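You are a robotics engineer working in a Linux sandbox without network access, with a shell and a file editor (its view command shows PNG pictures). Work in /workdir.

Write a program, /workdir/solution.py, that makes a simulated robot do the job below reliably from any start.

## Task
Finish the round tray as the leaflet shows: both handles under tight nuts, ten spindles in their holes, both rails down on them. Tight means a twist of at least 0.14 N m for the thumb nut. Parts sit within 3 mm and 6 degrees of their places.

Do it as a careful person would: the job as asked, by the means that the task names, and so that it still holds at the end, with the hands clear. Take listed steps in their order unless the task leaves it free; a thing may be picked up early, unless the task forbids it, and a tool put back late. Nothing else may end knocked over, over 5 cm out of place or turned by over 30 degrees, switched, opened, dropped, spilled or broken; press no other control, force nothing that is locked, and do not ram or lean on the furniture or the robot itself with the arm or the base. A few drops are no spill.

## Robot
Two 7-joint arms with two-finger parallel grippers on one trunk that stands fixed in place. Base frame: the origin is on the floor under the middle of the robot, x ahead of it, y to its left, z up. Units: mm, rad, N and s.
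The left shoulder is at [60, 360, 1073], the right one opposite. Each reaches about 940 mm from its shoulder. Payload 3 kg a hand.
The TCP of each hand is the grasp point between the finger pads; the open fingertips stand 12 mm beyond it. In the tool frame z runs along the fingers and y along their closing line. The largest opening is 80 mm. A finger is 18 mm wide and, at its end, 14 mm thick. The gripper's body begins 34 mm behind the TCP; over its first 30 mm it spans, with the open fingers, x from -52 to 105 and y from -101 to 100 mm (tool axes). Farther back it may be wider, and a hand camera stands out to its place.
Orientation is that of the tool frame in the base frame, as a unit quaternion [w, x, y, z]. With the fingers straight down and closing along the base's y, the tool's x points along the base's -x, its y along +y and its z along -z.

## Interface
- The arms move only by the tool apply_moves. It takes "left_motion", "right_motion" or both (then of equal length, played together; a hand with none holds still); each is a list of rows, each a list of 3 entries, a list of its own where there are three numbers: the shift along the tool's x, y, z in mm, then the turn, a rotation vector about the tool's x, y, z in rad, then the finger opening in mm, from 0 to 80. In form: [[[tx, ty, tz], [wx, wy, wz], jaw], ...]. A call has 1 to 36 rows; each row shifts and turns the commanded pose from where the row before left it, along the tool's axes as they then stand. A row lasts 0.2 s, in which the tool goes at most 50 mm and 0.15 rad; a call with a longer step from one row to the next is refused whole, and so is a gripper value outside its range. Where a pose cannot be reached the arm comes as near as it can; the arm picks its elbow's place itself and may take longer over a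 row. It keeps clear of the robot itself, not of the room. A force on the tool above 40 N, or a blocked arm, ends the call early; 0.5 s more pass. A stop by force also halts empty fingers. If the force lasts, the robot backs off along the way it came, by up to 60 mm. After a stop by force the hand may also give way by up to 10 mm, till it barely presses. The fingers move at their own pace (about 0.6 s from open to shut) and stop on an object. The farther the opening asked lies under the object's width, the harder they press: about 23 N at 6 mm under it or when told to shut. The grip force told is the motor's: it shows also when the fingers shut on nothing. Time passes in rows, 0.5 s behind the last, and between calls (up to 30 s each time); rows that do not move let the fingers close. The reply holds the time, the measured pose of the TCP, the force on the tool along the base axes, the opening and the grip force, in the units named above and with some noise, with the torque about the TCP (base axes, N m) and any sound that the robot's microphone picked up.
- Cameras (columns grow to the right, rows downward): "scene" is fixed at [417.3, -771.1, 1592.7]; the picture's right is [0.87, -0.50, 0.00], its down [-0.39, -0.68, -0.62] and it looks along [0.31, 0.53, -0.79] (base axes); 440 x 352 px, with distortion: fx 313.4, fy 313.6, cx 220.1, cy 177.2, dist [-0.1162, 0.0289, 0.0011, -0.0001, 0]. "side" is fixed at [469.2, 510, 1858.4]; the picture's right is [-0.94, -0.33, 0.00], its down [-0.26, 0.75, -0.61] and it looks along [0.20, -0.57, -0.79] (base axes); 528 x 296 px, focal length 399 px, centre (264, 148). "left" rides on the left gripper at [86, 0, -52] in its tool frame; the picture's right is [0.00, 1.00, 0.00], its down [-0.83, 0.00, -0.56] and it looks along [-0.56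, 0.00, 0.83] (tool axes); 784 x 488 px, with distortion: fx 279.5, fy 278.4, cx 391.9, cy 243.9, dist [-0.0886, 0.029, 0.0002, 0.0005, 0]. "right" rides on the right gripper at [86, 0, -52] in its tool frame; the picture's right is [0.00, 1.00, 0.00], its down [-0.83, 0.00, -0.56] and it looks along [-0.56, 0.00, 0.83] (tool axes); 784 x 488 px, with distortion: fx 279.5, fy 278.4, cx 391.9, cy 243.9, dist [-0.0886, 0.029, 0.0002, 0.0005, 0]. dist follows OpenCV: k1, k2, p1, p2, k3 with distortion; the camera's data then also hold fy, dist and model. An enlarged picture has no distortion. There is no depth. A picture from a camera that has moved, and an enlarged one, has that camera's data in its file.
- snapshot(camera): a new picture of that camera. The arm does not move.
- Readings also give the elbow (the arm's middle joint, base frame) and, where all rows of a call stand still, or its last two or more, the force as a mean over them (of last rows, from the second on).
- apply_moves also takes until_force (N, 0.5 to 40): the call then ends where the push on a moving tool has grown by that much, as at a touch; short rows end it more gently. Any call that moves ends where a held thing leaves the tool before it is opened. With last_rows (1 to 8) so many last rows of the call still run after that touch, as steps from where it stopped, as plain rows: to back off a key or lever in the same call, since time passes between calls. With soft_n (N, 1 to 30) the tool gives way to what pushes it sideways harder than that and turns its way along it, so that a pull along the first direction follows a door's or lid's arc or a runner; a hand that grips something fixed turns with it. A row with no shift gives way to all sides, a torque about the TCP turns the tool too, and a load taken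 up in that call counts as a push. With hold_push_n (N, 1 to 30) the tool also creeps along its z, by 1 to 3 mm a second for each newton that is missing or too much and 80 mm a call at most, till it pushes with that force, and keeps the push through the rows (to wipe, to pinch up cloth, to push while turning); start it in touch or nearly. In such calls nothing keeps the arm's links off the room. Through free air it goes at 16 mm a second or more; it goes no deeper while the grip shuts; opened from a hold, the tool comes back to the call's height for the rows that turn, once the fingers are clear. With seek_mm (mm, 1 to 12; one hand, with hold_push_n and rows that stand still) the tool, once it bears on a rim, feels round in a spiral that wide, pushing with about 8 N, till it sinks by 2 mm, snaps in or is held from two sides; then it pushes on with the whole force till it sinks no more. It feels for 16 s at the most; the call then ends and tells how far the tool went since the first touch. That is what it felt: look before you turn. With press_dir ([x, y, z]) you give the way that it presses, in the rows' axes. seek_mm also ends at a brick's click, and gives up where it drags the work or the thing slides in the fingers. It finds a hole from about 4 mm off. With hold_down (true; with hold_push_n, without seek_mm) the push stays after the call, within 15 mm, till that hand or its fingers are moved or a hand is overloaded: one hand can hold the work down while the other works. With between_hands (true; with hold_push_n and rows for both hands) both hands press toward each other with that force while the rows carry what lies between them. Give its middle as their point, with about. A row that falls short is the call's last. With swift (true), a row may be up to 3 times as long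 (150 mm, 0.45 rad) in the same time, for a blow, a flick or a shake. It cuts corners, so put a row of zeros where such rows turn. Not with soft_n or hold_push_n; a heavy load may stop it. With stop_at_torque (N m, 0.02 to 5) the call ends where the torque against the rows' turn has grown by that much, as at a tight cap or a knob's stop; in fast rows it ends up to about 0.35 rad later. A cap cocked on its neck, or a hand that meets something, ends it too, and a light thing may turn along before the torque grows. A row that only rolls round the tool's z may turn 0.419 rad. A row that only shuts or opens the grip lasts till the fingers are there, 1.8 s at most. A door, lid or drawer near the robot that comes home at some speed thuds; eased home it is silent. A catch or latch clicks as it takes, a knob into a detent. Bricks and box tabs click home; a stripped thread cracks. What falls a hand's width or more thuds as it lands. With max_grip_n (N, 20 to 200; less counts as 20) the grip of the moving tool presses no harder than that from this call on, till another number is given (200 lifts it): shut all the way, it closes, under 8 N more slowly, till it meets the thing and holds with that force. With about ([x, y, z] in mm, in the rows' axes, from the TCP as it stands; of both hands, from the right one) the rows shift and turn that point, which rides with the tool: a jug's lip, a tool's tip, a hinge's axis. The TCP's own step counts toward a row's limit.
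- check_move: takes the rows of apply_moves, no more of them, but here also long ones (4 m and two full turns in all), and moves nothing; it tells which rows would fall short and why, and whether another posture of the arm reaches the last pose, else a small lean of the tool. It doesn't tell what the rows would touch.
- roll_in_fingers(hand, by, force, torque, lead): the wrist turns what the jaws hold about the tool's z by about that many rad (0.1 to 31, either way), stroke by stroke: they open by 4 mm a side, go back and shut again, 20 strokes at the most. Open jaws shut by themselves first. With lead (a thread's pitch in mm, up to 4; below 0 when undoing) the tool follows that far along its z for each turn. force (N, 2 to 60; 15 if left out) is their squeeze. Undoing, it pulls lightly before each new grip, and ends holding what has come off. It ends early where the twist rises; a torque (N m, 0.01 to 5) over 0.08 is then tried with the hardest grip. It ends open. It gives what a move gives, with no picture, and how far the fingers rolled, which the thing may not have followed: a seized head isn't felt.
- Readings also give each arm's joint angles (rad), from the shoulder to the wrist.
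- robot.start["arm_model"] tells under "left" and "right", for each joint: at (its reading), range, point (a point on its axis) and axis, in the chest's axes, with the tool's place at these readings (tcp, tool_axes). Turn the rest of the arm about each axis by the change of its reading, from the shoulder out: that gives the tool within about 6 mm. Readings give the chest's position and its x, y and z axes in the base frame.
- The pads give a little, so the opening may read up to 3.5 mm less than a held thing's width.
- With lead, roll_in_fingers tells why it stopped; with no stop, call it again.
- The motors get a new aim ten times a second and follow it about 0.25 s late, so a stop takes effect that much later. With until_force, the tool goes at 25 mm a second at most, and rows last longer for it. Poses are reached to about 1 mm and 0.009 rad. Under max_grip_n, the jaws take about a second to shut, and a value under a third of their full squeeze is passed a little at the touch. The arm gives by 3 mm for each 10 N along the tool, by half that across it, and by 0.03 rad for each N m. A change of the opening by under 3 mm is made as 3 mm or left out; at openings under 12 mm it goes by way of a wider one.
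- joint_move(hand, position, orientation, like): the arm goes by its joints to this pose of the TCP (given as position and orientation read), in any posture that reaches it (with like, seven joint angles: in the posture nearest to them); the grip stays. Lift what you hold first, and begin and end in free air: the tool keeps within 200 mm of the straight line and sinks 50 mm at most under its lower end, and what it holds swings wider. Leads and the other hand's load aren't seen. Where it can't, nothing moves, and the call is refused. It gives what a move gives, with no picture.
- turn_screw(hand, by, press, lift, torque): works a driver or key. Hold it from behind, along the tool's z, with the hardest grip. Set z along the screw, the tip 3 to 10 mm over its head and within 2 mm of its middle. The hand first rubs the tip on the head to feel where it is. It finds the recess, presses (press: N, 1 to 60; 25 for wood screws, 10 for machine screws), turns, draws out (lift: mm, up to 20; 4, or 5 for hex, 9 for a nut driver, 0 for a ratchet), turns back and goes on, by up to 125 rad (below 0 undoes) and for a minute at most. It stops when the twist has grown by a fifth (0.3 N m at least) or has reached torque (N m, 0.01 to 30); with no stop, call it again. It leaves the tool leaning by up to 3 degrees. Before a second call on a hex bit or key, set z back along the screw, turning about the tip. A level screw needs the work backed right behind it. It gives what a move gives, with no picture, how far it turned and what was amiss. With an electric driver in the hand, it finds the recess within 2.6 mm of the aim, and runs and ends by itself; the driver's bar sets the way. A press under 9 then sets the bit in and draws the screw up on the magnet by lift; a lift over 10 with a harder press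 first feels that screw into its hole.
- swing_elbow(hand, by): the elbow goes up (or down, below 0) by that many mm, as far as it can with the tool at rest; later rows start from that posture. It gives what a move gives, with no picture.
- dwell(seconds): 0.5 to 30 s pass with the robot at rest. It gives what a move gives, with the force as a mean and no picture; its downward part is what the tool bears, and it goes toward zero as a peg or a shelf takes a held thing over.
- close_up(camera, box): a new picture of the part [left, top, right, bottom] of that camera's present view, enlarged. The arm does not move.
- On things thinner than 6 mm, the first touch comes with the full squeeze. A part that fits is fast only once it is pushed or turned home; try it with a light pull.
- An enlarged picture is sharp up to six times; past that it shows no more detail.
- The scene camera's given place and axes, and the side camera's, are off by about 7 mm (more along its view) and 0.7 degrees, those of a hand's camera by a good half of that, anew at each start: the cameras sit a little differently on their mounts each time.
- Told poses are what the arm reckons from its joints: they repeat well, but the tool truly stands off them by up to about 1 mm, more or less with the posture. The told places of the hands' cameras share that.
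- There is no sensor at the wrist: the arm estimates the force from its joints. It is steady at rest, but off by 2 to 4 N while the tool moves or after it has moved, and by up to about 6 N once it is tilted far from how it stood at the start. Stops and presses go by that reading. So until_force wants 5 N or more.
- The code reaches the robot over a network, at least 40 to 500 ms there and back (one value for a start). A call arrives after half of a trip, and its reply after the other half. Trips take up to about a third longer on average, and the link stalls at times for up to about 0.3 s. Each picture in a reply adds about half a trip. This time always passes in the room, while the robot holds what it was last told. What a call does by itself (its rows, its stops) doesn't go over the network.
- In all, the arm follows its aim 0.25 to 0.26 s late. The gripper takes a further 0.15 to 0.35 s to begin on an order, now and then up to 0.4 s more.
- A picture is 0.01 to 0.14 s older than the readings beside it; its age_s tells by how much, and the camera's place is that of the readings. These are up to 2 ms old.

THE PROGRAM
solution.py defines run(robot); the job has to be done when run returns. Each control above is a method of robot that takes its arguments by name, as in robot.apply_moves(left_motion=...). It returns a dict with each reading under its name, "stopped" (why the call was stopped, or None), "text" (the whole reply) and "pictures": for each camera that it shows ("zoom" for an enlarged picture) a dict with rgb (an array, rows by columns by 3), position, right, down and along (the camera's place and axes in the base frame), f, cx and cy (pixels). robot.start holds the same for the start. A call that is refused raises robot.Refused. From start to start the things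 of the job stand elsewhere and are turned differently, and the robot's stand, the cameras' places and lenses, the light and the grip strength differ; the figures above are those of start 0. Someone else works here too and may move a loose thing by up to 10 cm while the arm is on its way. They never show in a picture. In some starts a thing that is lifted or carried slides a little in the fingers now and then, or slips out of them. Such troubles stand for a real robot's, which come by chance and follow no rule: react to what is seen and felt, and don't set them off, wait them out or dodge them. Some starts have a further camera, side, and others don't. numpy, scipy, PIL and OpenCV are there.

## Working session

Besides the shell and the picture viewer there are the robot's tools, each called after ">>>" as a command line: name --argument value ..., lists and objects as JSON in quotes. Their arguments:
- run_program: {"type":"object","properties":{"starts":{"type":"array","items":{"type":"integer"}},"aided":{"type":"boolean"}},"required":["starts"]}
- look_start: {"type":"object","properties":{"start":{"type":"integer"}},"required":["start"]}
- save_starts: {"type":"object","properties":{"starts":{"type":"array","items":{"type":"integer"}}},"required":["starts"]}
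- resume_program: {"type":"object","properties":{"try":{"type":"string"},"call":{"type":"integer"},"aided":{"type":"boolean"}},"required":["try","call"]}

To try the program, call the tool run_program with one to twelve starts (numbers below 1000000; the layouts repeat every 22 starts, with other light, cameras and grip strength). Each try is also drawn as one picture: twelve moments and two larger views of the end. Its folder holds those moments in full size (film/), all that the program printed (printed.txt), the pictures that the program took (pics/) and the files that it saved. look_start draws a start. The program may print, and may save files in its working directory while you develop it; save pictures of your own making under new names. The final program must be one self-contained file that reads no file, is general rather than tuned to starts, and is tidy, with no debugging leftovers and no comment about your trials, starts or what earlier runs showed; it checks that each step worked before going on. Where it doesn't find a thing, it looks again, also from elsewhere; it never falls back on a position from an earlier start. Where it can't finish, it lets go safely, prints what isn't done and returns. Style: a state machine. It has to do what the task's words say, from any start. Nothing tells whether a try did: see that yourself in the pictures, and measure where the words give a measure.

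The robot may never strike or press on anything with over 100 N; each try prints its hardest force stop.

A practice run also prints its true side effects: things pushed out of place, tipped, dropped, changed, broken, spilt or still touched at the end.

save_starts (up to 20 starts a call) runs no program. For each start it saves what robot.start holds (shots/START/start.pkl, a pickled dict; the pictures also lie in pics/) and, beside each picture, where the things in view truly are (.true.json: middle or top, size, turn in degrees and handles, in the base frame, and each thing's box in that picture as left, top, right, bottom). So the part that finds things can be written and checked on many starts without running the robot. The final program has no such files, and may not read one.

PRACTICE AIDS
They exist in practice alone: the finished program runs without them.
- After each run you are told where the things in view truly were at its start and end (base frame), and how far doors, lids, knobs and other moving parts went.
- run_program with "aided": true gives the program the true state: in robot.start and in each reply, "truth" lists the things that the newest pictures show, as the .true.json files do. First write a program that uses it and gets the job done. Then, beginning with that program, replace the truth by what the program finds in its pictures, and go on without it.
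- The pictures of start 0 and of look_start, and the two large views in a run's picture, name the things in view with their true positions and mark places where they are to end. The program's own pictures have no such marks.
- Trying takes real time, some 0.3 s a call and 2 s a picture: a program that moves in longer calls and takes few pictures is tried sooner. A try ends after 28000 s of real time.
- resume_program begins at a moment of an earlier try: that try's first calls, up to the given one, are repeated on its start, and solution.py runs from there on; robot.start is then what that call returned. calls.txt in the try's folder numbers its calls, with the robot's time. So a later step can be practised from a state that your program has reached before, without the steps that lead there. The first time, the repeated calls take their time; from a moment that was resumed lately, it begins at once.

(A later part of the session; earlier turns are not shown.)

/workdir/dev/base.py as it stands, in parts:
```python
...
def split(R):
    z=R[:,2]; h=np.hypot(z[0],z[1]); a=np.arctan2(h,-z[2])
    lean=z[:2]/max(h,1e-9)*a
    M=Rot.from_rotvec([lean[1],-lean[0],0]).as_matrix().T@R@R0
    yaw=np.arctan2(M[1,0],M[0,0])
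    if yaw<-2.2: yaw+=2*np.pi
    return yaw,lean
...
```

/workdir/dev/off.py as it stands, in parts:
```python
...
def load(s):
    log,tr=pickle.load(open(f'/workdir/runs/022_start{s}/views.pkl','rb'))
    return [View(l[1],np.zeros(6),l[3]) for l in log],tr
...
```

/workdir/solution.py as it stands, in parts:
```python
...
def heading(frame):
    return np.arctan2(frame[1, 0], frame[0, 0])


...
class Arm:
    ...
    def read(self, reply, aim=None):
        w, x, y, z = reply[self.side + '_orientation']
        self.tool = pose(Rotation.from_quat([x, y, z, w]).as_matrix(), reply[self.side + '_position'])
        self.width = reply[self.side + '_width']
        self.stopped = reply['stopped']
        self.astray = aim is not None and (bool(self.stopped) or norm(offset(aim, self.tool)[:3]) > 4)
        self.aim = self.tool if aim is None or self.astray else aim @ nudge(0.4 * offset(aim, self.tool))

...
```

```bash
cd /workdir; ls -d runs/051_*/pics runs/053_*/pics runs/057_*/pics 2>/dev/null | wc -l; python3 /tmp/rl.py 053 2>&1 | cut -c1-170
```

```text
36
start67 791 far  rel [-0.13  0.07  1.12  0.08 -0.03 -0.01] tray2 [ 0.08 -0.16  1.25] landed 0.97 [-0.   -0.1   0.56  0.06  0.29 -0.13]
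start67 967 near rel [ 0.62 -0.24  0.81 -0.02  0.12  0.07] tray2 [ 0.28 -0.06  0.49] landed 0.95 [ 0.2  -0.27 -0.43 -0.    0.57  0.  ]
start68 680 far  rel [-0.08  0.31  0.59 -0.02  0.12 -0.05] tray2 [-0.26  0.35  0.52] landed 0.99 [-0.17 -0.08 -0.39  0.17  0.09  0.05]
start68 856 near rel [ 0.69  0.17  0.97 -0.03 -0.26  0.03] tray2 [1.04 0.25 0.59] landed 0.99 [ 0.77  0.02  0.3   0.04  0.33 -0.06]

start70 637 far  rel [-0.28  0.32  1.09  0.09  0.15 -0.23] tray2 [-0.37  0.17  0.96] landed 0.98 [-0.02 -0.25 -0.16  0.14  0.34 -0.36]
start70 813 near rel [-0.11  0.44  1.72  0.01 -0.06 -0.02] tray2 [-0.08  0.29  1.56] landed 0.83 [ 0.1   0.1  -0.05 -0.07 -0.29 -0.03]
start71 678 far  rel [ 0.01 -0.54  0.82 -0.2  -0.16 -0.02] tray2 [ 0.27 -0.45  1.05] landed 0.95 [ 0.01 -0.12  0.55 -0.09  0.51  0.27]
start71 854 near rel [ 0.31 -0.21  0.57 -0.03 -0.17  0.02] tray2 [ 0.21 -0.03  0.83] landed 0.97 [-0.03  0.08 -0.34  0.13  0.63 -0.12]
start72 641 far  rel [-0.08 -0.13  1.61  0.01 -0.13 -0.41] tray2 [-0.06  0.16  1.87] landed 0.96 [ 0.36 -0.27 -0.25  0.03  0.49  0.09]
start72 818 near rel [ 0.18 -0.47  0.74 -0.05 -0.03  0.18] tray2 [ 0.02 -0.42  0.51] landed 0.13 [-0.32 -0.15 -0.71 -0.98 -0.87 -0.33]
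start73 667 far  rel [-0.12 -0.07  1.56 -0.05 -0.28  0.01] tray2 [ 0.5  -0.18  1.21] landed 0.97 [0.33 0.   0.33 0.18 0.61 0.18]
start73 843 near rel [-0.08  0.29  0.51  0.24  0.18 -0.05] tray2 [-0.24  0.31  0.43] landed 0.95 [-0.29  0.3  -0.85 -0.07  0.72 -0.09]
start74 665 far  rel [-0.12 -0.04  0.89 -0.38  0.12  0.03] tray2 [-0.2  -0.36  0.78] landed 0.98 [-0.58 -0.26 -0.2   0.13  0.27  0.09]
start74 841 near rel [ 0.32  0.78  1.   -0.18  0.19  0.11] tray2 [0.5  0.68 0.91] landed 0.11 [ 0.33  0.1   0.46 -0.53  0.08 -0.12]
start75 644 far  rel [ 0.5   0.53  1.13 -0.02 -0.04 -0.26] tray2 [0.44 0.13 0.98] landed 0.97 [-0.16  0.71  0.1  -0.01  0.4   0.34]
start75 820 near rel [-0.52 -0.04  1.24  0.12 -0.06 -0.3 ] tray2 [-0.82 -0.28  1.35] landed 0.98 [ 0.42 -0.01  0.23  0.18  0.53 -0.05]
start76 766 far  rel [-0.03  0.04  1.8  -0.36 -0.06 -0.16] tray2 [0.2  0.11 1.95] landed 0.98 [ 0.04 -0.22 -0.64  0.22  0.93 -0.27]
start77 678 far  rel [-0.12  0.37  2.01  0.07 -0.26  0.19] tray2 [0.08 0.29 2.06] landed 0.99 [-0.03  0.36 -0.52  0.16  0.56  0.12]
start77 856 near rel [ 0.41  0.44  1.69 -0.3   0.29  0.16] tray2 [0.78 0.33 1.51] landed 0.35 [-1.95  0.9   0.16 -2.55 -2.16 -0.61]
start77 1197 near rel [ 0.02  0.16  0.86 -0.06 -0.44  0.44] tray2 [0.21 0.15 0.79] landed 0.98 [-0.02  0.11 -0.23  0.05  0.74  0.16]
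start78 791 far  rel [-0.34  0.16  1.44  0.31  0.02  0.06] tray2 [-0.48  0.2   1.47] landed 0.99 [-0.27 -0.4   0.53  0.2   0.26 -0.09]
start78 992 near rel [-0.62  0.42  0.95  0.01  0.26  0.03] tray2 [-0.64  0.25  0.77] landed 0.97 [ 0.07 -0.31 -0.85 -0.14  0.36 -0.02]
```

```bash
cd /workdir; cat > /tmp/rs.py <<'E'
import re,glob,sys,collections
C=collections.Counter()
for f in sorted(glob.glob('runs/*/debug.txt')):
    run=f.split('/')[1]
    L=open(f).read().split('\n'); S=[i for i,l in enumerate(L) if l.startswith('==')]
    for k,i in enumerate(S[:-1]):
        m=re.match(r'== CHECK call (\d+) .* (far|near) (rail|spindle)',L[i])
        if m: C[run[:3],m[3],m[2],'CHOOSE' in L[S[k+1]]]+=1
for r in sorted({k[0] for k in C}):
    print(r,' | '.join(f"{kind} {row} {C[r,kind,row,False]}/{C[r,kind,row,False]+C[r,kind,row,True]}" for kind in('spindle','rail') for row in('far','near')))
E
python3 /tmp/rs.py; diff <(sed -n '/^RESUME/,$p' runs/041_*/solution.py 2>/dev/null | head -0) /dev/null; f=$(ls -d runs/041_* | head -1); sed -n '/^def run(robot):/,$p' $f/solution.py | tail -25 | cut -c1-200
cat > /tmp/ga.py <<'E'
exec(open('/workdir/dev/off.py').read())
for d in sorted(glob.glob('/workdir/runs/057_*')):
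    st=pickle.load(open(d+'/states.pkl','rb')); o=[]
    for c,(name,packed,_) in st.items():
        if name=='CHECK' and packed[0]['part'][1]=='rail':
            g=packed[0]['plan'][2]['tool']; t=packed[0]['tray']
            o.append(f"{'far' if packed[0]['seat'][1]==11 else 'near'} a{np.degrees(np.arcsin(g[1,3]/143)):.0f} side{np.degrees(heading(g)):.0f} tray{np.degrees(heading(t)):.1f}")
    print(d[-2:],' | '.join(o))
E
python3 /tmp/ga.py
```

```text
029 spindle far 0/10 | spindle near 1/8 | rail far 0/2 | rail near 0/1
033 spindle far 0/0 | spindle near 2/6 | rail far 0/0 | rail near 0/0
034 spindle far 0/25 | spindle near 2/25 | rail far 0/5 | rail near 0/3
036 spindle far 0/0 | spindle near 0/9 | rail far 0/0 | rail near 0/0
037 spindle far 0/30 | spindle near 0/24 | rail far 0/6 | rail near 0/3
038 spindle far 0/0 | spindle near 0/50 | rail far 0/0 | rail near 0/0
040 spindle far 0/0 | spindle near 0/40 | rail far 0/0 | rail near 0/0
041 spindle far 0/15 | spindle near 0/13 | rail far 0/3 | rail near 9/10
042 spindle far 0/40 | spindle near 0/35 | rail far 0/7 | rail near 1/7
043 spindle far 0/0 | spindle near 0/37 | rail far 0/0 | rail near 0/0
045 spindle far 0/5 | spindle near 0/48 | rail far 0/0 | rail near 10/12
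046 spindle far 0/1 | spindle near 0/4 | rail far 0/0 | rail near 1/2
047 spindle far 0/0 | spindle near 0/0 | rail far 0/0 | rail near 1/1
050 spindle far 0/40 | spindle near 0/38 | rail far 0/8 | rail near 0/6
051 spindle far 0/60 | spindle near 0/59 | rail far 0/13 | rail near 0/11
052 spindle far 0/0 | spindle near 0/1 | rail far 0/0 | rail near 0/1
056 spindle far 0/2 | spindle near 0/0 | rail far 0/0 | rail near 0/0
057 spindle far 0/60 | spindle near 0/62 | rail far 0/12 | rail near 5/17
        k = max(int(f * 0.8 * len(path)), 1); mv(up, step=18); mv(*path[:k]); mv(*path[k:k + 3], jaw=jaw, rest=1); at = arm.tool[:3, 3]
    say('DROP', self.seat.name, '%.2f' % f, at.round())
    return self.lose(at)
Job.place = place
_review = Job.review
def review(self, views):
    _review(self, views)
    for s in self.seats:
        if s.name in PH['skip']: s.done = True
Job.review = review
_search = Job.search
def search(self):
    new = _search(self)
    if self.seat is not None: say('   unseen', truth_line(self))
    return new
Job.search = search
def HOOK(job, state):
    if state is State.CHOOSE and PH['rng'] is None:
        rng = PH['rng'] = np.random.default_rng(int(abs(job.mount[0]) * 1e6) + 1); N = [s.name for s in job.seats]
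        PH['todo'] = [rng.choice(N[:2]), rng.choice(N[2:4]), rng.choice(N[4:6]), *rng.choice(N[6:11], 2, replace=False), *rng.choice(N[12:17], 2, replace=False)] + ([rng.choice([N[11], N[17]])] if rng
    if state is State.RUN_DOWN: job.seat.done = True; return State.CHOOSE
    if state is State.LEAVE and job.seat is not None and not job.seat.done and job.inspections == 0 and job.hold is None and len(PH['skip']) < 3:
        say('GIVEUP', job.seat.name); job.seat.done = True; PH['skip'].add(job.seat.name); job.searches = 0; job.detour = None
        return State.CHOOSE
    return state
79 far a-10 side-100 tray-5.8 | near a-10 side80 tray3.1 | near a0 side90 tray2.9
80 far a-10 side-100 tray-0.6 | near a0 side90 tray1.8
81 far a-10 side-100 tray0.4 | near a0 side90 tray-0.2
82 far a-20 side-110 tray1.8 | near a0 side90 tray-2.4 | near a0 side90 tray-2.4 | near a0 side90 tray-2.4
83 far a-10 side-100 tray-5.8 | near a0 side90 tray2.6
84 far a-10 side-100 tray-2.7 | near a0 side90 tray-0.5
85 far a-10 side-100 tray-5.6 | near a0 side90 tray-1.7
86 far a-10 side-100 tray-4.0
87 far a0 side-90 tray-2.6 | near a20 side110 tray1.8
88 far a-10 side-100 tray3.6 | near a0 side90 tray0.7 | near a0 side90 tray0.6
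89 far a-20 side-110 tray2.5 | near a0 side90 tray-2.3
90 far a-20 side-110 tray-1.8 | near a0 side90 tray0.9 | near a0 side90 tray0.8 | near a0 side90 tray0.8
```

```bash
cd /workdir; ls; ls dev dev/src; wc -l dev/src/*.py; ls /tmp/x*.py
```

```text
dev
pics
runs
shots
solution.py
start0
dev:
base.py
build.py
cam.py
debug.py
drops.py
ed.py
ev.sh
exp.py
geo1.py
geo2.py
lg.sh
lint.py
off.py
ovs.py
p1.py
p2.py
p3.py
shapes.py
sheet.py
src
src_037
src_040
src_042pre
src_045
src_051
src_053
st.sh
tmp
vis.py

dev/src:
1_geometry.py
2_vision.py
3_parts.py
4_arm.py
5_job.py
  113 dev/src/1_geometry.py
  252 dev/src/2_vision.py
  254 dev/src/3_parts.py
  194 dev/src/4_arm.py
  825 dev/src/5_job.py
 1638 total
/tmp/x1.py
/tmp/x10.py
/tmp/x11.py
/tmp/x12.py
/tmp/x13.py
/tmp/x14.py
/tmp/x15.py
/tmp/x2.py
/tmp/x3.py
/tmp/x4.py
/tmp/x5.py
/tmp/x6.py
/tmp/x7.py
/tmp/x8.py
/tmp/x9.py
```

```bash
cd /workdir; cat dev/src/5_job.py
```

```text
# ---------------------------------------------------------------- the job

class State(Enum):
    PARK_LEFT = auto()
    FIND_TRAY = auto()
    CALIBRATE = auto()
    CHOOSE = auto()
    SEARCH = auto()
    SLIDE_TRAY = auto()
    CHANGE_ARMS = auto()
    PICK = auto()
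    SLIDE_HOLDER = auto()
    LIFT = auto()
    SET_DOWN = auto()
    PLACE = auto()
    CHECK = auto()
    RUN_DOWN = auto()
    TIGHTEN = auto()
    INSPECT = auto()
    LEAVE = auto()


PARKED, WAITING = tool_at(SHOULDER + (340, -60, -20), 0), tool_at(SHOULDER + (640, -120, -50), 0)
LOOKOUTS = [(620, -300), (560, 0), (560, -600), (420, -300)]
STATIONS = [(-70, 280), (-20, -300), (0, 0), (0, 150), (0, -150), (-60, -500), (-140, 400)]
SPOTS = [(0, 0, 0), (50, 0, 0), (0, 50, 0), (0, -50, 0), (-50, 0, 0), (-100, 0, 0)]
DETOURS = [(-110, -65, 0), (0, -65, 0)]
MOST_TRIES, MOST_STEPS = 10, 600
RAIL_GAP, STROKE = 1.0, 0.72
FALL = PITCH * STROKE / np.pi


class Job:
    """Each state is a method that does one step, checks it, and returns the next state."""

    def __init__(self, robot):
        self.robot, self.arm, self.idle = robot, Arm(robot, 'right'), Arm(robot, 'left')
        self.tray = self.home = None
        self.seats, self.loose = leaflet(), []
        self.rows = self.seats[6:12], self.seats[12:]
        self.holder = self.board = np.zeros((0, 3))
        self.seat = self.part = self.plan = self.hold = None
        self.leads, self.misses, self.searches = [], [], 0
        self.tray_slid, self.holder_slid = np.zeros(3), np.zeros(3)
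        self.shift = self.anchor = None
        self.slides = self.detour = self.inspections = 0

    def run(self):
        state, steps = State.PARK_LEFT, 0
        try:
            while state is not State.LEAVE and steps < MOST_STEPS:
                state, steps = getattr(self, state.name.lower())(), steps + 1
        except self.robot.Refused as refusal:
            print(f'The robot refused a call: {refusal}')
        self.leave()

    # ---- what is known

    @property
    def table(self):
        return self.tray[2, 3] - TRAY_HEIGHT

    def seated(self, but=None):
        return [Part(seat.kind, self.tray @ seat.place) for seat in self.seats if seat.filled and seat is not but]

    def loose_of(self, kind):
        return [part for part in self.loose if part.kind is kind]

    def racked(self):
        """The spindles that stand in their holder."""
        return [part for part in self.loose_of(SPINDLE)
                if abs(part.pose[2, 2]) > 0.99 and abs(part.at[2] - self.table - HOLDER - 17) < 4]

    def on_tray(self, part):
        return norm((part.pose - self.tray)[:2, 3]) < TRAY_RADIUS and part.at[2] > self.tray[2, 3] - 8

    def missing(self, kind):
        return sum(seat.kind is kind and not seat.filled for seat in self.seats) - len(self.loose_of(kind))

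    def tray_shape(self, rows, edge=()):
        """The tray with all that is seated on it. Its outline is that of the rows' holes and spindles, and the edge."""
        marks = [seat for row in rows for seat in row[:-1]]
        return Shape([(carry(seat.place, cloud), tone if seat in marks else None)
                      for seat in self.seats if seat.filled for cloud, tone in seat.kind.shape.solids],
                     [(HOLE + (*seat.place[:2, 3], 0), DARK) for seat in marks] + list(edge))

    def others(self, where):
        """The solids of the parts round the one at this pose."""
        return [cloud for part in self.loose + self.seated() if 8 < norm(part.at - where[:3, 3]) < 260
                for cloud in part.kind.shape.clouds(part.pose)]

    def hiders(self, where):
        """What may hide a part at this pose."""
        board = carry(self.tray, np.vstack([ring(TRAY_RADIUS, z, 64) for z in (0, -12)]))
        return self.others(where) + ([board] if norm((where - self.tray)[:2, 3]) > TRAY_RADIUS else [])

    def obstacles(self, but):
        """Points on the tops of the tray and the boards, and on all parts but one."""
        clouds = [carry(self.tray, ring(radius, 0, int(radius * 1.2))) for radius in np.arange(5, TRAY_RADIUS + 1, 5)]
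        clouds += [self.holder, self.board]
        for part in self.loose + self.seated():
            clouds += part.kind.held.clouds(part.pose) if norm(part.at - but.at) > 8 else []
        points = np.vstack(clouds)
        return points[np.unique((points / 2.5).round(), axis=0, return_index=True)[1]]

    # ---- looking

    def look(self):
        arm = self.arm
        return View(self.robot.snapshot(camera=arm.side)['pictures'][arm.side], arm.mount, arm.width)

    def look_closer(self, view, point, half):
        """An enlarged picture of so many mm round a point, from where the view was taken."""
        size = np.array(view.rgb.shape[1::-1])
        reach = np.clip(half * view.focal[0] / view.depth(point), 42, size[1] / 2 - 1) * size / size[1]
        middle = np.clip(view.project(point), reach, size - reach)
        box = [int(edge) for edge in (*(middle - reach), *(middle + reach))]
        return View(self.robot.close_up(camera=self.arm.side, box=box)['pictures']['zoom'], view.mount, self.arm.width)

    def look_round(self, point, half=None):
        """Four views from over a point, or from as near to it as the arm reaches; enlarged, if half is given."""
        arm = self.arm
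        way = (carry(arm.mirror, point) - SHOULDER)[:2]
        spot = [*(SHOULDER[:2] + way * np.clip(norm(way), 480, 770) / norm(way)), self.tray[2, 3] + 190]
        yaws = bearing(spot) + np.pi / 2 * np.arange(-1, 3)
        views = []
        for yaw in yaws if yaw_and_lean(arm.mirrored(arm.aim))[0] < yaws.mean() else yaws[::-1]:
            self.travel(arm.mirrored(tool_at(spot, yaw)), jaw=80 if self.hold is None else None)
            view = self.look()
            views.append(view if half is None else self.look_closer(view, point, half))
        return views

    def in_hand(self, view):
        return [] if self.hold is None else self.part.kind.held.clouds(view.tool @ self.hold)

    def seek_tray(self, views, middle, levels):
        """The tray's pose, roughly, from its pale rim and the dark of its holes and of what is seated on it."""
        cuts = Cuts(views, white, middle, 420, 4)
        rims = np.array([np.mean([ramp(cuts.mean_at([inner]) - cuts.mean_at([outer]), 0.02, 0.1)
                                  for inner, outer in zip(ring(155, z, 60), ring(165, z, 60))], axis=0)
                         for z in levels])
        level, *spot = np.unravel_index(rims.argmax(), rims.shape)
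        if rims.max() < 0.55:
            return None
        marks = [(*hole, 0) for hole in HOLES] + [cloud.mean(0) for cloud, _ in self.tray_shape(()).solids]
        turns = [flat(*cuts.grid[tuple(spot)], levels[level], yaw) for yaw in every(1, 180) - np.pi / 2]
        places = np.array([carry(frame, marks) for frame in turns])
        spots = [cv2.GaussianBlur(dark(view.rgb).astype(np.float32), (0, 0), 4) for view in views]
        return turns[sum(sample(image, view.project(places)).sum(1) for image, view in zip(spots, views)).argmax()]

    def follow_tray(self, views, reach=3.0, rows=None):
        """Fits the tray where it was last seen. Tells whether it is still there."""
        hiders = self.in_hand(views[0]) + [cloud for part in self.loose for cloud in part.kind.shape.clouds(part.pose)]
        guess = flat(*self.tray[:2, 3], self.home[2, 3], heading(self.tray))
        found, whole = fit(views, self.tray_shape(rows or self.rows, TRAY_EDGE), guess,
                           (reach, reach, 1.2, 0, 0, reach / 150), reach, hiders)
        _, marks = fit(views, self.tray_shape(rows or self.rows), found, np.zeros(6), 1.0, hiders)
        there = whole > 0.7 and marks > 0.55
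        if there:
            self.tray = found
        return there

    def best_turn(self, views, tray):
        """The holes of a row are evenly spaced, so that a fit may be out by some holes. This sets it right."""
        shape = self.tray_shape(self.rows)
        return max((tray @ flat(0, 0, 0, angle) for angle in sorted(ROW, key=abs)),
                   key=lambda where: fit(views, shape, where, np.zeros(6), 1.0)[1])

    def follow_hole(self, view):
        """Sets the tray's place by the hole that is to be filled, since the spindles round it may lean."""
        hole = self.tray @ flat(*self.seat.place[:2, 3], 0)
        found, share = fit([view], Shape(rims=[(HOLE, DARK)]), hole, (1.5, 1.5, 0, 0, 0, 0), 2.0,
                           self.in_hand(view) + self.others(hole))
        if share > 0.8:
            self.tray = flat(*(found - hole)[:3, 3]) @ self.tray

    def refind_tray(self):
        """Seeks the tray round its last place. One row has to do where the other has been upset."""
        last = self.tray
        for aside in ((0, 0, 0), (-90, 0, 0), (0, 120, 0), (0, -120, 0)):
            views = self.look_round(last[:3, 3] + aside)
            guesses = self.seek_tray(views, last[:3, 3], [last[2, 3]]), last
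            for rows, self.tray in product((self.rows, self.rows[:1], self.rows[1:]), guesses):
                if self.tray is not None and self.follow_tray(views, 7.0, rows):
                    self.tray = self.best_turn(views, self.tray)
                    if self.follow_tray(views, 3.0, rows):
                        return True
        return False

    def refit(self, views, kind, guess, spread=(3, 3, 0.7, 0, 0, 0.05), doubt=1.0):
        """The best fit of a part near a guess, after its share."""
        hiders, best = self.hiders(guess), (0.0, guess)
        for reach in (4.0, 2.0, 7.0):
            found, share = fit(views, kind.shape, guess, spread, reach, hiders)
            best = (share, found) if share > best[0] else best
            if not kind.sure - doubt < best[0] < kind.sure + 0.12:
                break
        return self.best_slide(views, kind, *best, hiders)

    def best_slide(self, views, kind, share, found, hiders):
        """A rail's fit may also be out by some holes. With views from all sides, this sets it right."""
        best = share + 0.04, share, found
        for slide in RAIL_SLIDES if kind is RAIL and len(views) > 2 and 0.55 < share < 0.92 else ():
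            other, fits = fit(views, kind.shape, found @ slide, (2, 2, 1, 0.02, 0.02, 0.03), 4.0, hiders)
            best = (fits, fits, other) if fits > best[0] else best
        return best[1:]

    def follow_part(self, views, part, doubt=0.2):
        """Fits a part where it was last seen. Tells whether it is still there."""
        share, found = self.refit(views, part.kind, part.pose)
        if share > part.kind.sure - doubt:
            part.pose = found
        return share > part.kind.sure - doubt

    def follow_hold(self, views):
        """Fits the held part, which may have slid or pivoted between the fingers."""
        tool, kind = views[0].tool, self.part.kind
        guess, hiders = tool @ self.hold, self.others(tool @ self.hold)
        about = flat(*tool[:3, 3], yaw_and_lean(tool)[0])
        forth, down, roll, pitch = kind.wobble
        starts = [(0, 0, tilt, (forth, 0.6, down, roll, pitch, 0.008), 2.5) for tilt in (0, 0.13, -0.13, 0.26, -0.26)]
        starts += [(ahead, drop, 0, (3, 1, 3, 2 * roll, 0.12, 0.04), 4.0)
                   for ahead in (0, 5, -5) for drop in (0, 3, 6, 10, 14, 18, -5)]
        best, share = guess, 0.0
        for ahead, drop, tilt, spread, reach in starts:
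            start = about @ nudge([ahead, 0, -drop, 0, tilt, 0]) @ inv(about) @ guess
            found, other = fit(views, kind.held, start, spread, reach, hiders, about)
            if other > share + 0.05:
                best, share = found, other
            if share > kind.sure + 0.14:
                break
        if share > kind.sure - 0.15:
            self.hold = inv(tool) @ best
        return share > kind.sure - 0.15

    def look_at_hold(self):
        views = [self.look()]
        if self.part.kind in (NUT, SPINDLE):
            views.append(self.look_closer(views[0], carry(views[0].tool, (0, 0, 12)), 30))
        return views

    def sits(self, views, seat):
        """Whether the views show a part in the seat."""
        goal = self.tray @ seat.place
        share, found = self.refit(views, seat.kind, goal, (1, 1, 2, 0.04, 0.04, 0.01))
        miss = offset(goal, found)
        return bool(share > seat.kind.sure - 0.15 and norm(miss[:3]) < 2.4 and norm(miss[3:5]) < 0.09)

    def review(self, views):
        """Notes which spindles and rails are in their seats. A rail over an empty seat has to come off again."""
        for row in self.rows:
            for seat in row[:-1]:
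                seat.filled = seat.done = self.sits(views, seat)
            row[-1].filled = row[-1].done = all(seat.filled for seat in row) and self.sits(views, row[-1])

    def is_new(self, kind, where, apart):
        return all(norm(part.at - where[:3, 3]) > apart for part in self.loose + self.seated() if part.kind is kind)

    def find(self, views, kind, middle):
        """Looks for missing parts of a kind that stand as they were laid out, but not where the tool has missed."""
        cuts = Cuts(views, kind.tint, middle, 300, 2.5)
        rest, turns, levels = kind.rest
        matches = [match for level in levels
                   for match in cuts.matches(kind.stencils(rest, turns, [self.table + level]), 0.48, kind.apart)]
        for guess, _ in sorted(matches, key=lambda match: -match[1])[:40]:
            missed = any(norm((miss - guess)[:2, 3]) < kind.apart for miss in self.misses)
            buried = norm((guess - self.tray)[:2, 3]) < TRAY_RADIUS and kind.bottom(guess) < self.tray[2, 3] - 15
            if self.missing(kind) > 0 and self.is_new(kind, guess, kind.apart) and not (missed or buried):
                share, found = self.refit(views, kind, guess, doubt=0.2)
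                if share > kind.sure and self.is_new(kind, found, kind.apart / 2):
                    self.loose.append(Part(kind, found))

    def fit_fallen(self, views, kind, guess):
        """The best fit of a part that may lie any way near a guess, after its share."""
        middle, hiders, fits = kind.middle(guess), self.hiders(guess), []
        if kind is NUT:
            rests = [flat(0, 0, 0, yaw) @ rest for rest, turns, _ in kind.tumbles for yaw in turns]
            starts, sway = [flat(*middle - kind.middle(rest)) @ rest for rest in rests], 0.0
        else:
            starts, sway = [swung(guess, way, middle) for way in [(0, 0, 0), *ring(0.35, 0, 4)]], 0.3
        for start in starts:
            rough, _ = fit(views, kind.shape, start, (5, 5, 6, sway, sway, 0.15), 7.0, hiders, flat(*middle))
            found, share = fit(views, kind.shape, rough, (3, 3, 3, sway / 3, sway / 3, 0.1), 3.0, hiders, flat(*middle))
            # Only its height tells whether a nut stands on its foot or on its head.
            afloat = abs(kind.bottom(found) - self.table - np.array(LEVELS)).min() if kind is NUT else 0
            fits.append((share - 0.025 * min(afloat, 3.5) - 0.001 * len(fits), share, found))
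< truncated lines 287-532 >
...SPOTS[::-1] if kind in (HANDLE, NUT) else SPOTS))
        for part, self.shift in self.from_holder(racked) if racked and not blocking else ():
            yield part, self.planner(part).seating(kind.grips, self.tray, [seat])

    def fetching(self, part):
        """A plan by which the left arm brings a part to the near corner of the holder, or else to the tray."""
        top = self.holder[self.holder[:, 2] > self.table + BOARD + 1]
        spots = [top.mean(0) - (35, 35, 0)] if len(top) else []
        return self.planner(part, self.idle).staging([*spots, *carry(self.tray, SPOTS)])

    def from_holder(self, racked):
        """The spindles of the holder, best first, each with the way that the holder is to be drawn by it.

        The holder is drawn within reach by the first of its spindles and pushed back by the last, both near its
        middle."""
        if self.anchor is None:
            self.anchor = np.mean([part.at for part in racked], axis=0) - (35, 0, 0)
        racked.sort(key=lambda part: norm(part.at - self.anchor))
        shift = self.holder_shift(racked)
        farthest = sorted(racked[1:], key=lambda part: -norm((part.at - SHOULDER)[:2]))
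        drawing = [] if shift is None else [(part, shift) for part in racked]
        return drawing + [(part, None) for part in farthest + racked[:1]]

    def holder_shift(self, racked):
        spare = min(SHOULDER[0] + np.sqrt(max(845 ** 2 - (part.at[1] - SHOULDER[1]) ** 2, 0)) - part.at[0]
                    for part in racked)
        if len(racked) == 1 and self.holder_slid[0] < -20:
            return np.array([min(-self.holder_slid[0], spare), -self.holder_slid[1], 0]) if spare > 5 else None
        way = min(12 - spare, self.anchor[0] - SHOULDER[0] - 560)
        return np.array([-way, 0, 0]) if spare < -8 and way > 12 else None

    def tray_shift(self):
        """The far seats are out of reach till the tray is drawn nearer; afterwards it goes back."""
        if self.slides >= 14 or not all(seat.done for seat in self.seats[:4]):
            return None
        if self.detour:
            way = DETOURS[self.detour - 1] - self.tray_slid
            return way if norm(way) > 20 else None
        if all(seat.done for seat in self.seats if seat.place[0, 3] > 0):
            # Pushed by one handle, it falls a little short.
            return (15, 0, 0) - self.tray_slid if norm(self.tray_slid) > 20 else None
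        excess = max(norm((carry(self.tray, (*hole, 0)) - SHOULDER)[:2]) for hole in HOLES) - 780
        return np.array([-excess - 16, 0, 0]) if excess > 0 else None

    def slide_tray(self):
        """Draws the tray by the handle whose pull turns it the straighter."""
        self.slides += 1
        handles = [part for part in self.seated() if part.kind is HANDLE]
        turning = np.sign(self.shift[0]) * (heading(self.tray) - heading(self.home) + 0.01)
        handles.sort(key=lambda part: -turning * part.at[1])
        before = self.tray[:3, 3]
        held = any(self.adopt(handle, self.planner(handle).holding()) for handle in handles) and self.take_hold()
        if held:
            self.tray = flat(*self.draw(1)) @ self.tray
            self.let_go()
            self.arm.move(raised(self.arm.aim, 30), step=8)
        if not self.refind_tray():
            return State.LEAVE
        if held:
            self.tray_slid += (self.tray[:3, 3] - before) * (1, 1, 0)
        self.leads += [part.at for part in self.loose if norm((part.at - before)[:2]) < TRAY_RADIUS + 20][:1]
        return State.CHOOSE

    def change_arms(self):
        """Takes the arm at work aside and goes on with the other. The left one only fetches the chosen part."""
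        fetched = self.arm.side == 'left'
        self.travel(self.arm.mirrored(PARKED) if fetched else WAITING)
        self.arm, self.idle = self.idle, self.arm
        if fetched:
            return State.SEARCH
        views = self.look_round(self.part.at)
        remount_by_pads(views, (3, 3, 3, 0.002, 0.002, 0.005))
        self.arm.mount = views[0].mount
        return State.PICK

    def pick(self):
        if self.seat.kind is NUT:
            self.seat.place[2, 3], self.seat.bias = NUT_SET_ON, None
        if not self.take_hold():
            return self.lose(self.part.at)
        return State.LIFT if self.shift is None else State.SLIDE_HOLDER

    def slide_holder(self):
        """Draws the holder by the spindle in hand, which is then lifted out of it."""
        way = self.draw(3.5)
        self.holder, self.holder_slid, self.anchor = self.holder + way, self.holder_slid + way, self.anchor + way
        for part in self.racked():
            part.pose = flat(*way) @ part.pose
        if len(self.racked()) > 1:
            self.leads.append(self.anchor + (35, 0, 0))
        return State.LIFT

    def lift(self):
        """Lifts the part, after drawing it out from under the tray's rim if it lies there."""
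        self.loose.remove(self.part)
        points = np.vstack(self.part.kind.held.clouds(self.part.pose)) - self.tray[:3, 3]
        covered = TRAY_RADIUS + 8 - norm(points[points[:, 2] < -15, :2], axis=1).min(initial=np.inf)
        if covered > 0:
            outward = points.mean(0) * (1, 1, 0)
            self.arm.move(flat(*covered * outward / norm(outward) + 2 * UP) @ self.arm.aim, step=3, until_force=10)
        if not (self.arm.move(raised(self.arm.aim, 15), step=3) and self.holding()):
            return self.lose(self.part.at)
        return State.SET_DOWN if self.plan.seat is None else State.PLACE

    def set_down(self):
        """Sets the held part down on a free spot, from where it is taken anew."""
        goal, cleared = self.plan.goal @ inv(self.hold), self.on_tray(self.part)
        if not (self.travel(goal) and self.holding()):
            return self.lose(self.arm.tool[:3, 3])
        if self.lower(raised(goal, 5)):
            self.arm.move(raised(goal, -3), step=0.5, until_force=5)
        self.let_go()
        self.arm.move(backed(self.arm.aim, 25), step=5)
        self.leads += [self.plan.goal[:3, 3]] + ([self.tray[:3, 3]] if cleared and self.part.kind is RAIL else [])
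        self.detour = self.searches = 0
        return State.CHOOSE

    def seat_pose(self, height=0.0):
        """Where the tool is when the held part stands so high over its seat."""
        return raised(self.tray @ self.seat.place @ self.plan.goal @ inv(self.hold), height)

    def place(self):
        """Brings the held part over its seat, sets it in and lets go."""
        for attempt in range(4):
            if not (self.travel(self.seat_pose()) and self.holding()):
                break
            views = self.look_at_hold()
            self.follow_hold(views)
            if not self.follow_tray(views[:1], 4.0):
                if not self.refind_tray():
                    return State.LEAVE
            elif self.insert(confirmed=attempt > 0):
                self.let_go()
                return State.CHECK
            if not self.holding():
                break
        if self.holding():
            self.put_back()
        return self.lose(self.arm.tool[:3, 3])

    def insert(self, confirmed):
        """Aims anew and lowers the part, a little aside if it has caught before. Tells whether it is down.

        It must be felt to bear on its seat, as a spindle that falls the last millimetre may bounce out. Only a rail is
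        let go just over its seat: pressed, it can make the spindles spring away."""
        arm, kind = self.arm, self.seat.kind
        for aside in ((0, 0), (0, 0), (1.2, 0), (-1.2, 0), (0, 1), (0, -1), (2.4, 0), (-2.4, 0)):
            if not (self.lower(self.seat_pose(kind.entry + 12), rest=3) and self.holding()):
                return False
            views = self.look_at_hold()
            # From low down little may show of the tray; then a second look from above has to do.
            if not (self.follow_hold(views) and (self.follow_tray(views[:1], 2.0) or confirmed)):
                return False
            if kind is SPINDLE:
                self.follow_hole(views[0])
            beside = flat(*carry(flat(0, 0, 0, yaw_and_lean(arm.aim)[0]), (*aside, 0)))
            free = (self.lower(beside @ self.seat_pose(kind.entry + 3), step=4)
                    and arm.move(beside @ self.seat_pose(2), step=1.2, until_force=5 if kind is RAIL else 7))
            if free and kind is RAIL:
                arm.move(beside @ self.seat_pose(RAIL_GAP), step=0.6, rest=1, until_force=5)
            elif free:
                arm.move(raised(arm.aim, -7), step=0.4, until_force=5)
            touching = bool(arm.stopped) or kind is RAIL
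            if not (self.holding() and self.follow_hold(self.look_at_hold())):
                return False
            left = (arm.tool - self.seat_pose())[2, 3]
            if left < 2.2 and touching:
                return True
            arm.move(raised(arm.tool, kind.entry + 3 - left), step=2)
            if kind is NUT and abs(left - kind.entry) < 3:
                # How high it has caught tells better than its size how far it is from the camera.
                sight = self.hold[:3, 3] - CAMERA[:3, 3]
                self.hold = flat(*sight * (left - kind.entry) / sight[2]) @ self.hold
        return False

    def check(self):
        seat = self.seat
        self.arm.move(raised(self.arm.aim, 20), step=5)
        self.arm.move(raised(self.arm.aim, 25), step=15, rest=3)
        seat.filled = True
        views = [self.look()]
        if not (self.follow_tray(views) and self.sits(views, seat)):
            seat.filled = self.refind_tray() and self.sits(self.look_round(self.tray[:3, 3]), seat)
        if not seat.filled:
            return self.lose(self.tray[:3, 3])
        if seat in self.rows[1] and not self.rows[0][-1].done:
            # A spindle that could only be raised in a hole of the later row goes on from there.
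            seat.filled = False
            self.loose.append(Part(SPINDLE, self.tray @ seat.place))
        seat.done, seat.tries, self.searches, self.detour = seat.filled and seat.kind is not NUT, 0, 0, 0
        return State.CHOOSE

    def over_nut(self, height, roll):
        return tool_at(carry(self.tray, (*self.seat.place[:2, 3], height)), heading(self.tray) + roll)

    def measure_nut(self):
        """Looks at the nut from over it, and notes how high it stands. Tells whether it was seen."""
        seat, arm = self.seat, self.arm
        over = self.over_nut(62, STROKE)
        if norm((arm.tool - over)[:2, 3]) > 10:
            self.travel(over, jaw=NUT_JAW)
        elif arm.tool[2, 3] < over[2, 3] - 20:
            arm.move(raised(arm.aim, 22), step=8)
        if not arm.move(over, step=10, jaw=NUT_JAW, rest=3, until_force=10):
            return False
        views = [self.look()]
        if not self.follow_tray(views):
            return False
        views.append(self.look_closer(views[0], carry(self.tray @ seat.place, (0, 0, 10)), 25))
        share, found = self.refit(views, NUT, self.tray @ seat.place, (0.3, 0.3, 4, 0, 0, 0))
        if share < NUT.sure - 0.13:
            return False
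        height = found[2, 3] - self.tray[2, 3]
        seat.bias = height - NUT_SET_ON if seat.bias is None else seat.bias
        seat.place[2, 3] = height - seat.bias
        return True

    def straddle_nut(self):
        """Sets the open fingers round the nut, at the start of a stroke. Tells whether the tray is as expected."""
        goal = self.over_nut(max(self.seat.place[2, 3] + 17, 21), STROKE)
        return self.arm.move(goal, step=5, jaw=27, rest=2, until_force=10) and self.follow_tray([self.look()])

    def run_down(self):
        """Spins the nut till it is nearly home, in strokes short enough to miss the handle's bow."""
        seat = self.seat
        seat.tries += 1
        if not self.measure_nut():
            if not self.refind_tray():
                return State.LEAVE
            seat.filled = self.sits(self.look_round(self.tray[:3, 3]), seat)
            return State.CHOOSE
        strokes = int((seat.place[2, 3] - NUT_DOWN - 0.45) / FALL)
        if strokes < 3:
            return State.TIGHTEN
        roll = np.array([0, 0, 0, 0, 0, STROKE / 2])
        stroke, jaws = [0 * roll, *[roll] * 4, 0 * roll, *[-roll] * 4], [0] * 5 + [27] * 5
        for count in map(len, np.array_split(range(strokes), -(-strokes // 3))):
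            if not (self.straddle_nut() and self.arm.play(stroke * count, jaws * count)):
                break
            seat.place[2, 3] -= count * FALL
        return State.CHOOSE

    def tighten(self):
        """Turns the nut home till its twist is felt, and then on with a firm grip."""
        seat, arm = self.seat, self.arm
        for _ in range(7):
            if not self.straddle_nut():
                return State.CHOOSE
            arm.read(self.robot.roll_in_fingers(hand='right', by=2 * STROKE, lead=PITCH, torque=NUT_TWIST))
            arm.jaw, seat.place[2, 3] = NUT_JAW, max(seat.place[2, 3] - FALL, NUT_DOWN)
            if 'torque' in (arm.stopped or ''):
                break
        wrung = self.wring() and self.wring()
        seat.done = wrung and self.measure_nut() and bool(seat.place[2, 3] < NUT_DOWN + 0.8)
        return State.CHOOSE

    def wring(self):
        """Turns the nut in short steps till the fingers slide over it or the tray begins to turn along."""
        arm = self.arm
        held = self.straddle_nut() and arm.set_jaw(0, max_grip_n=30) and abs(arm.width - NUT_WIDTH) < 2
        before = heading(self.tray)
        for _ in range(4 if held else 0):
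            if not (arm.play([np.array([0, 0, 0, 0, 0, 0.22])], [0]) and self.follow_tray([self.look()], 4.0)
                    and abs(heading(self.tray) - before) < 0.04):
                break
        arm.set_jaw(NUT_JAW, max_grip_n=200)
        return bool(held)

    def inspect(self):
        """Looks at the finished tray from all sides, and takes up again whatever is not in its seat."""
        self.inspections += 1
        views = self.look_round(self.tray[:3, 3])
        if not self.follow_tray(views) and self.refind_tray():
            views = self.look_round(self.tray[:3, 3])
        self.review(views)
        if all(seat.done for seat in self.seats) or self.inspections > 2:
            for seat in self.seats[:6]:
                seat.done = self.sits(views, seat)
            return State.LEAVE
        self.leads.append(self.tray[:3, 3])
        return State.CHOOSE

    def leave(self):
        """Sets down what is still held, takes the hand clear and tells what is left to do."""
        if self.hold is not None:
            self.put_back()
        if self.tray is not None:
            self.travel(self.arm.mirrored(PARKED))
        undone = [seat.name for seat in self.seats if not seat.done]
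        print('Not done: ' + ', '.join(undone) + '.' if undone else 'The tray is finished.')


def run(robot):
    Job(robot).run()
```

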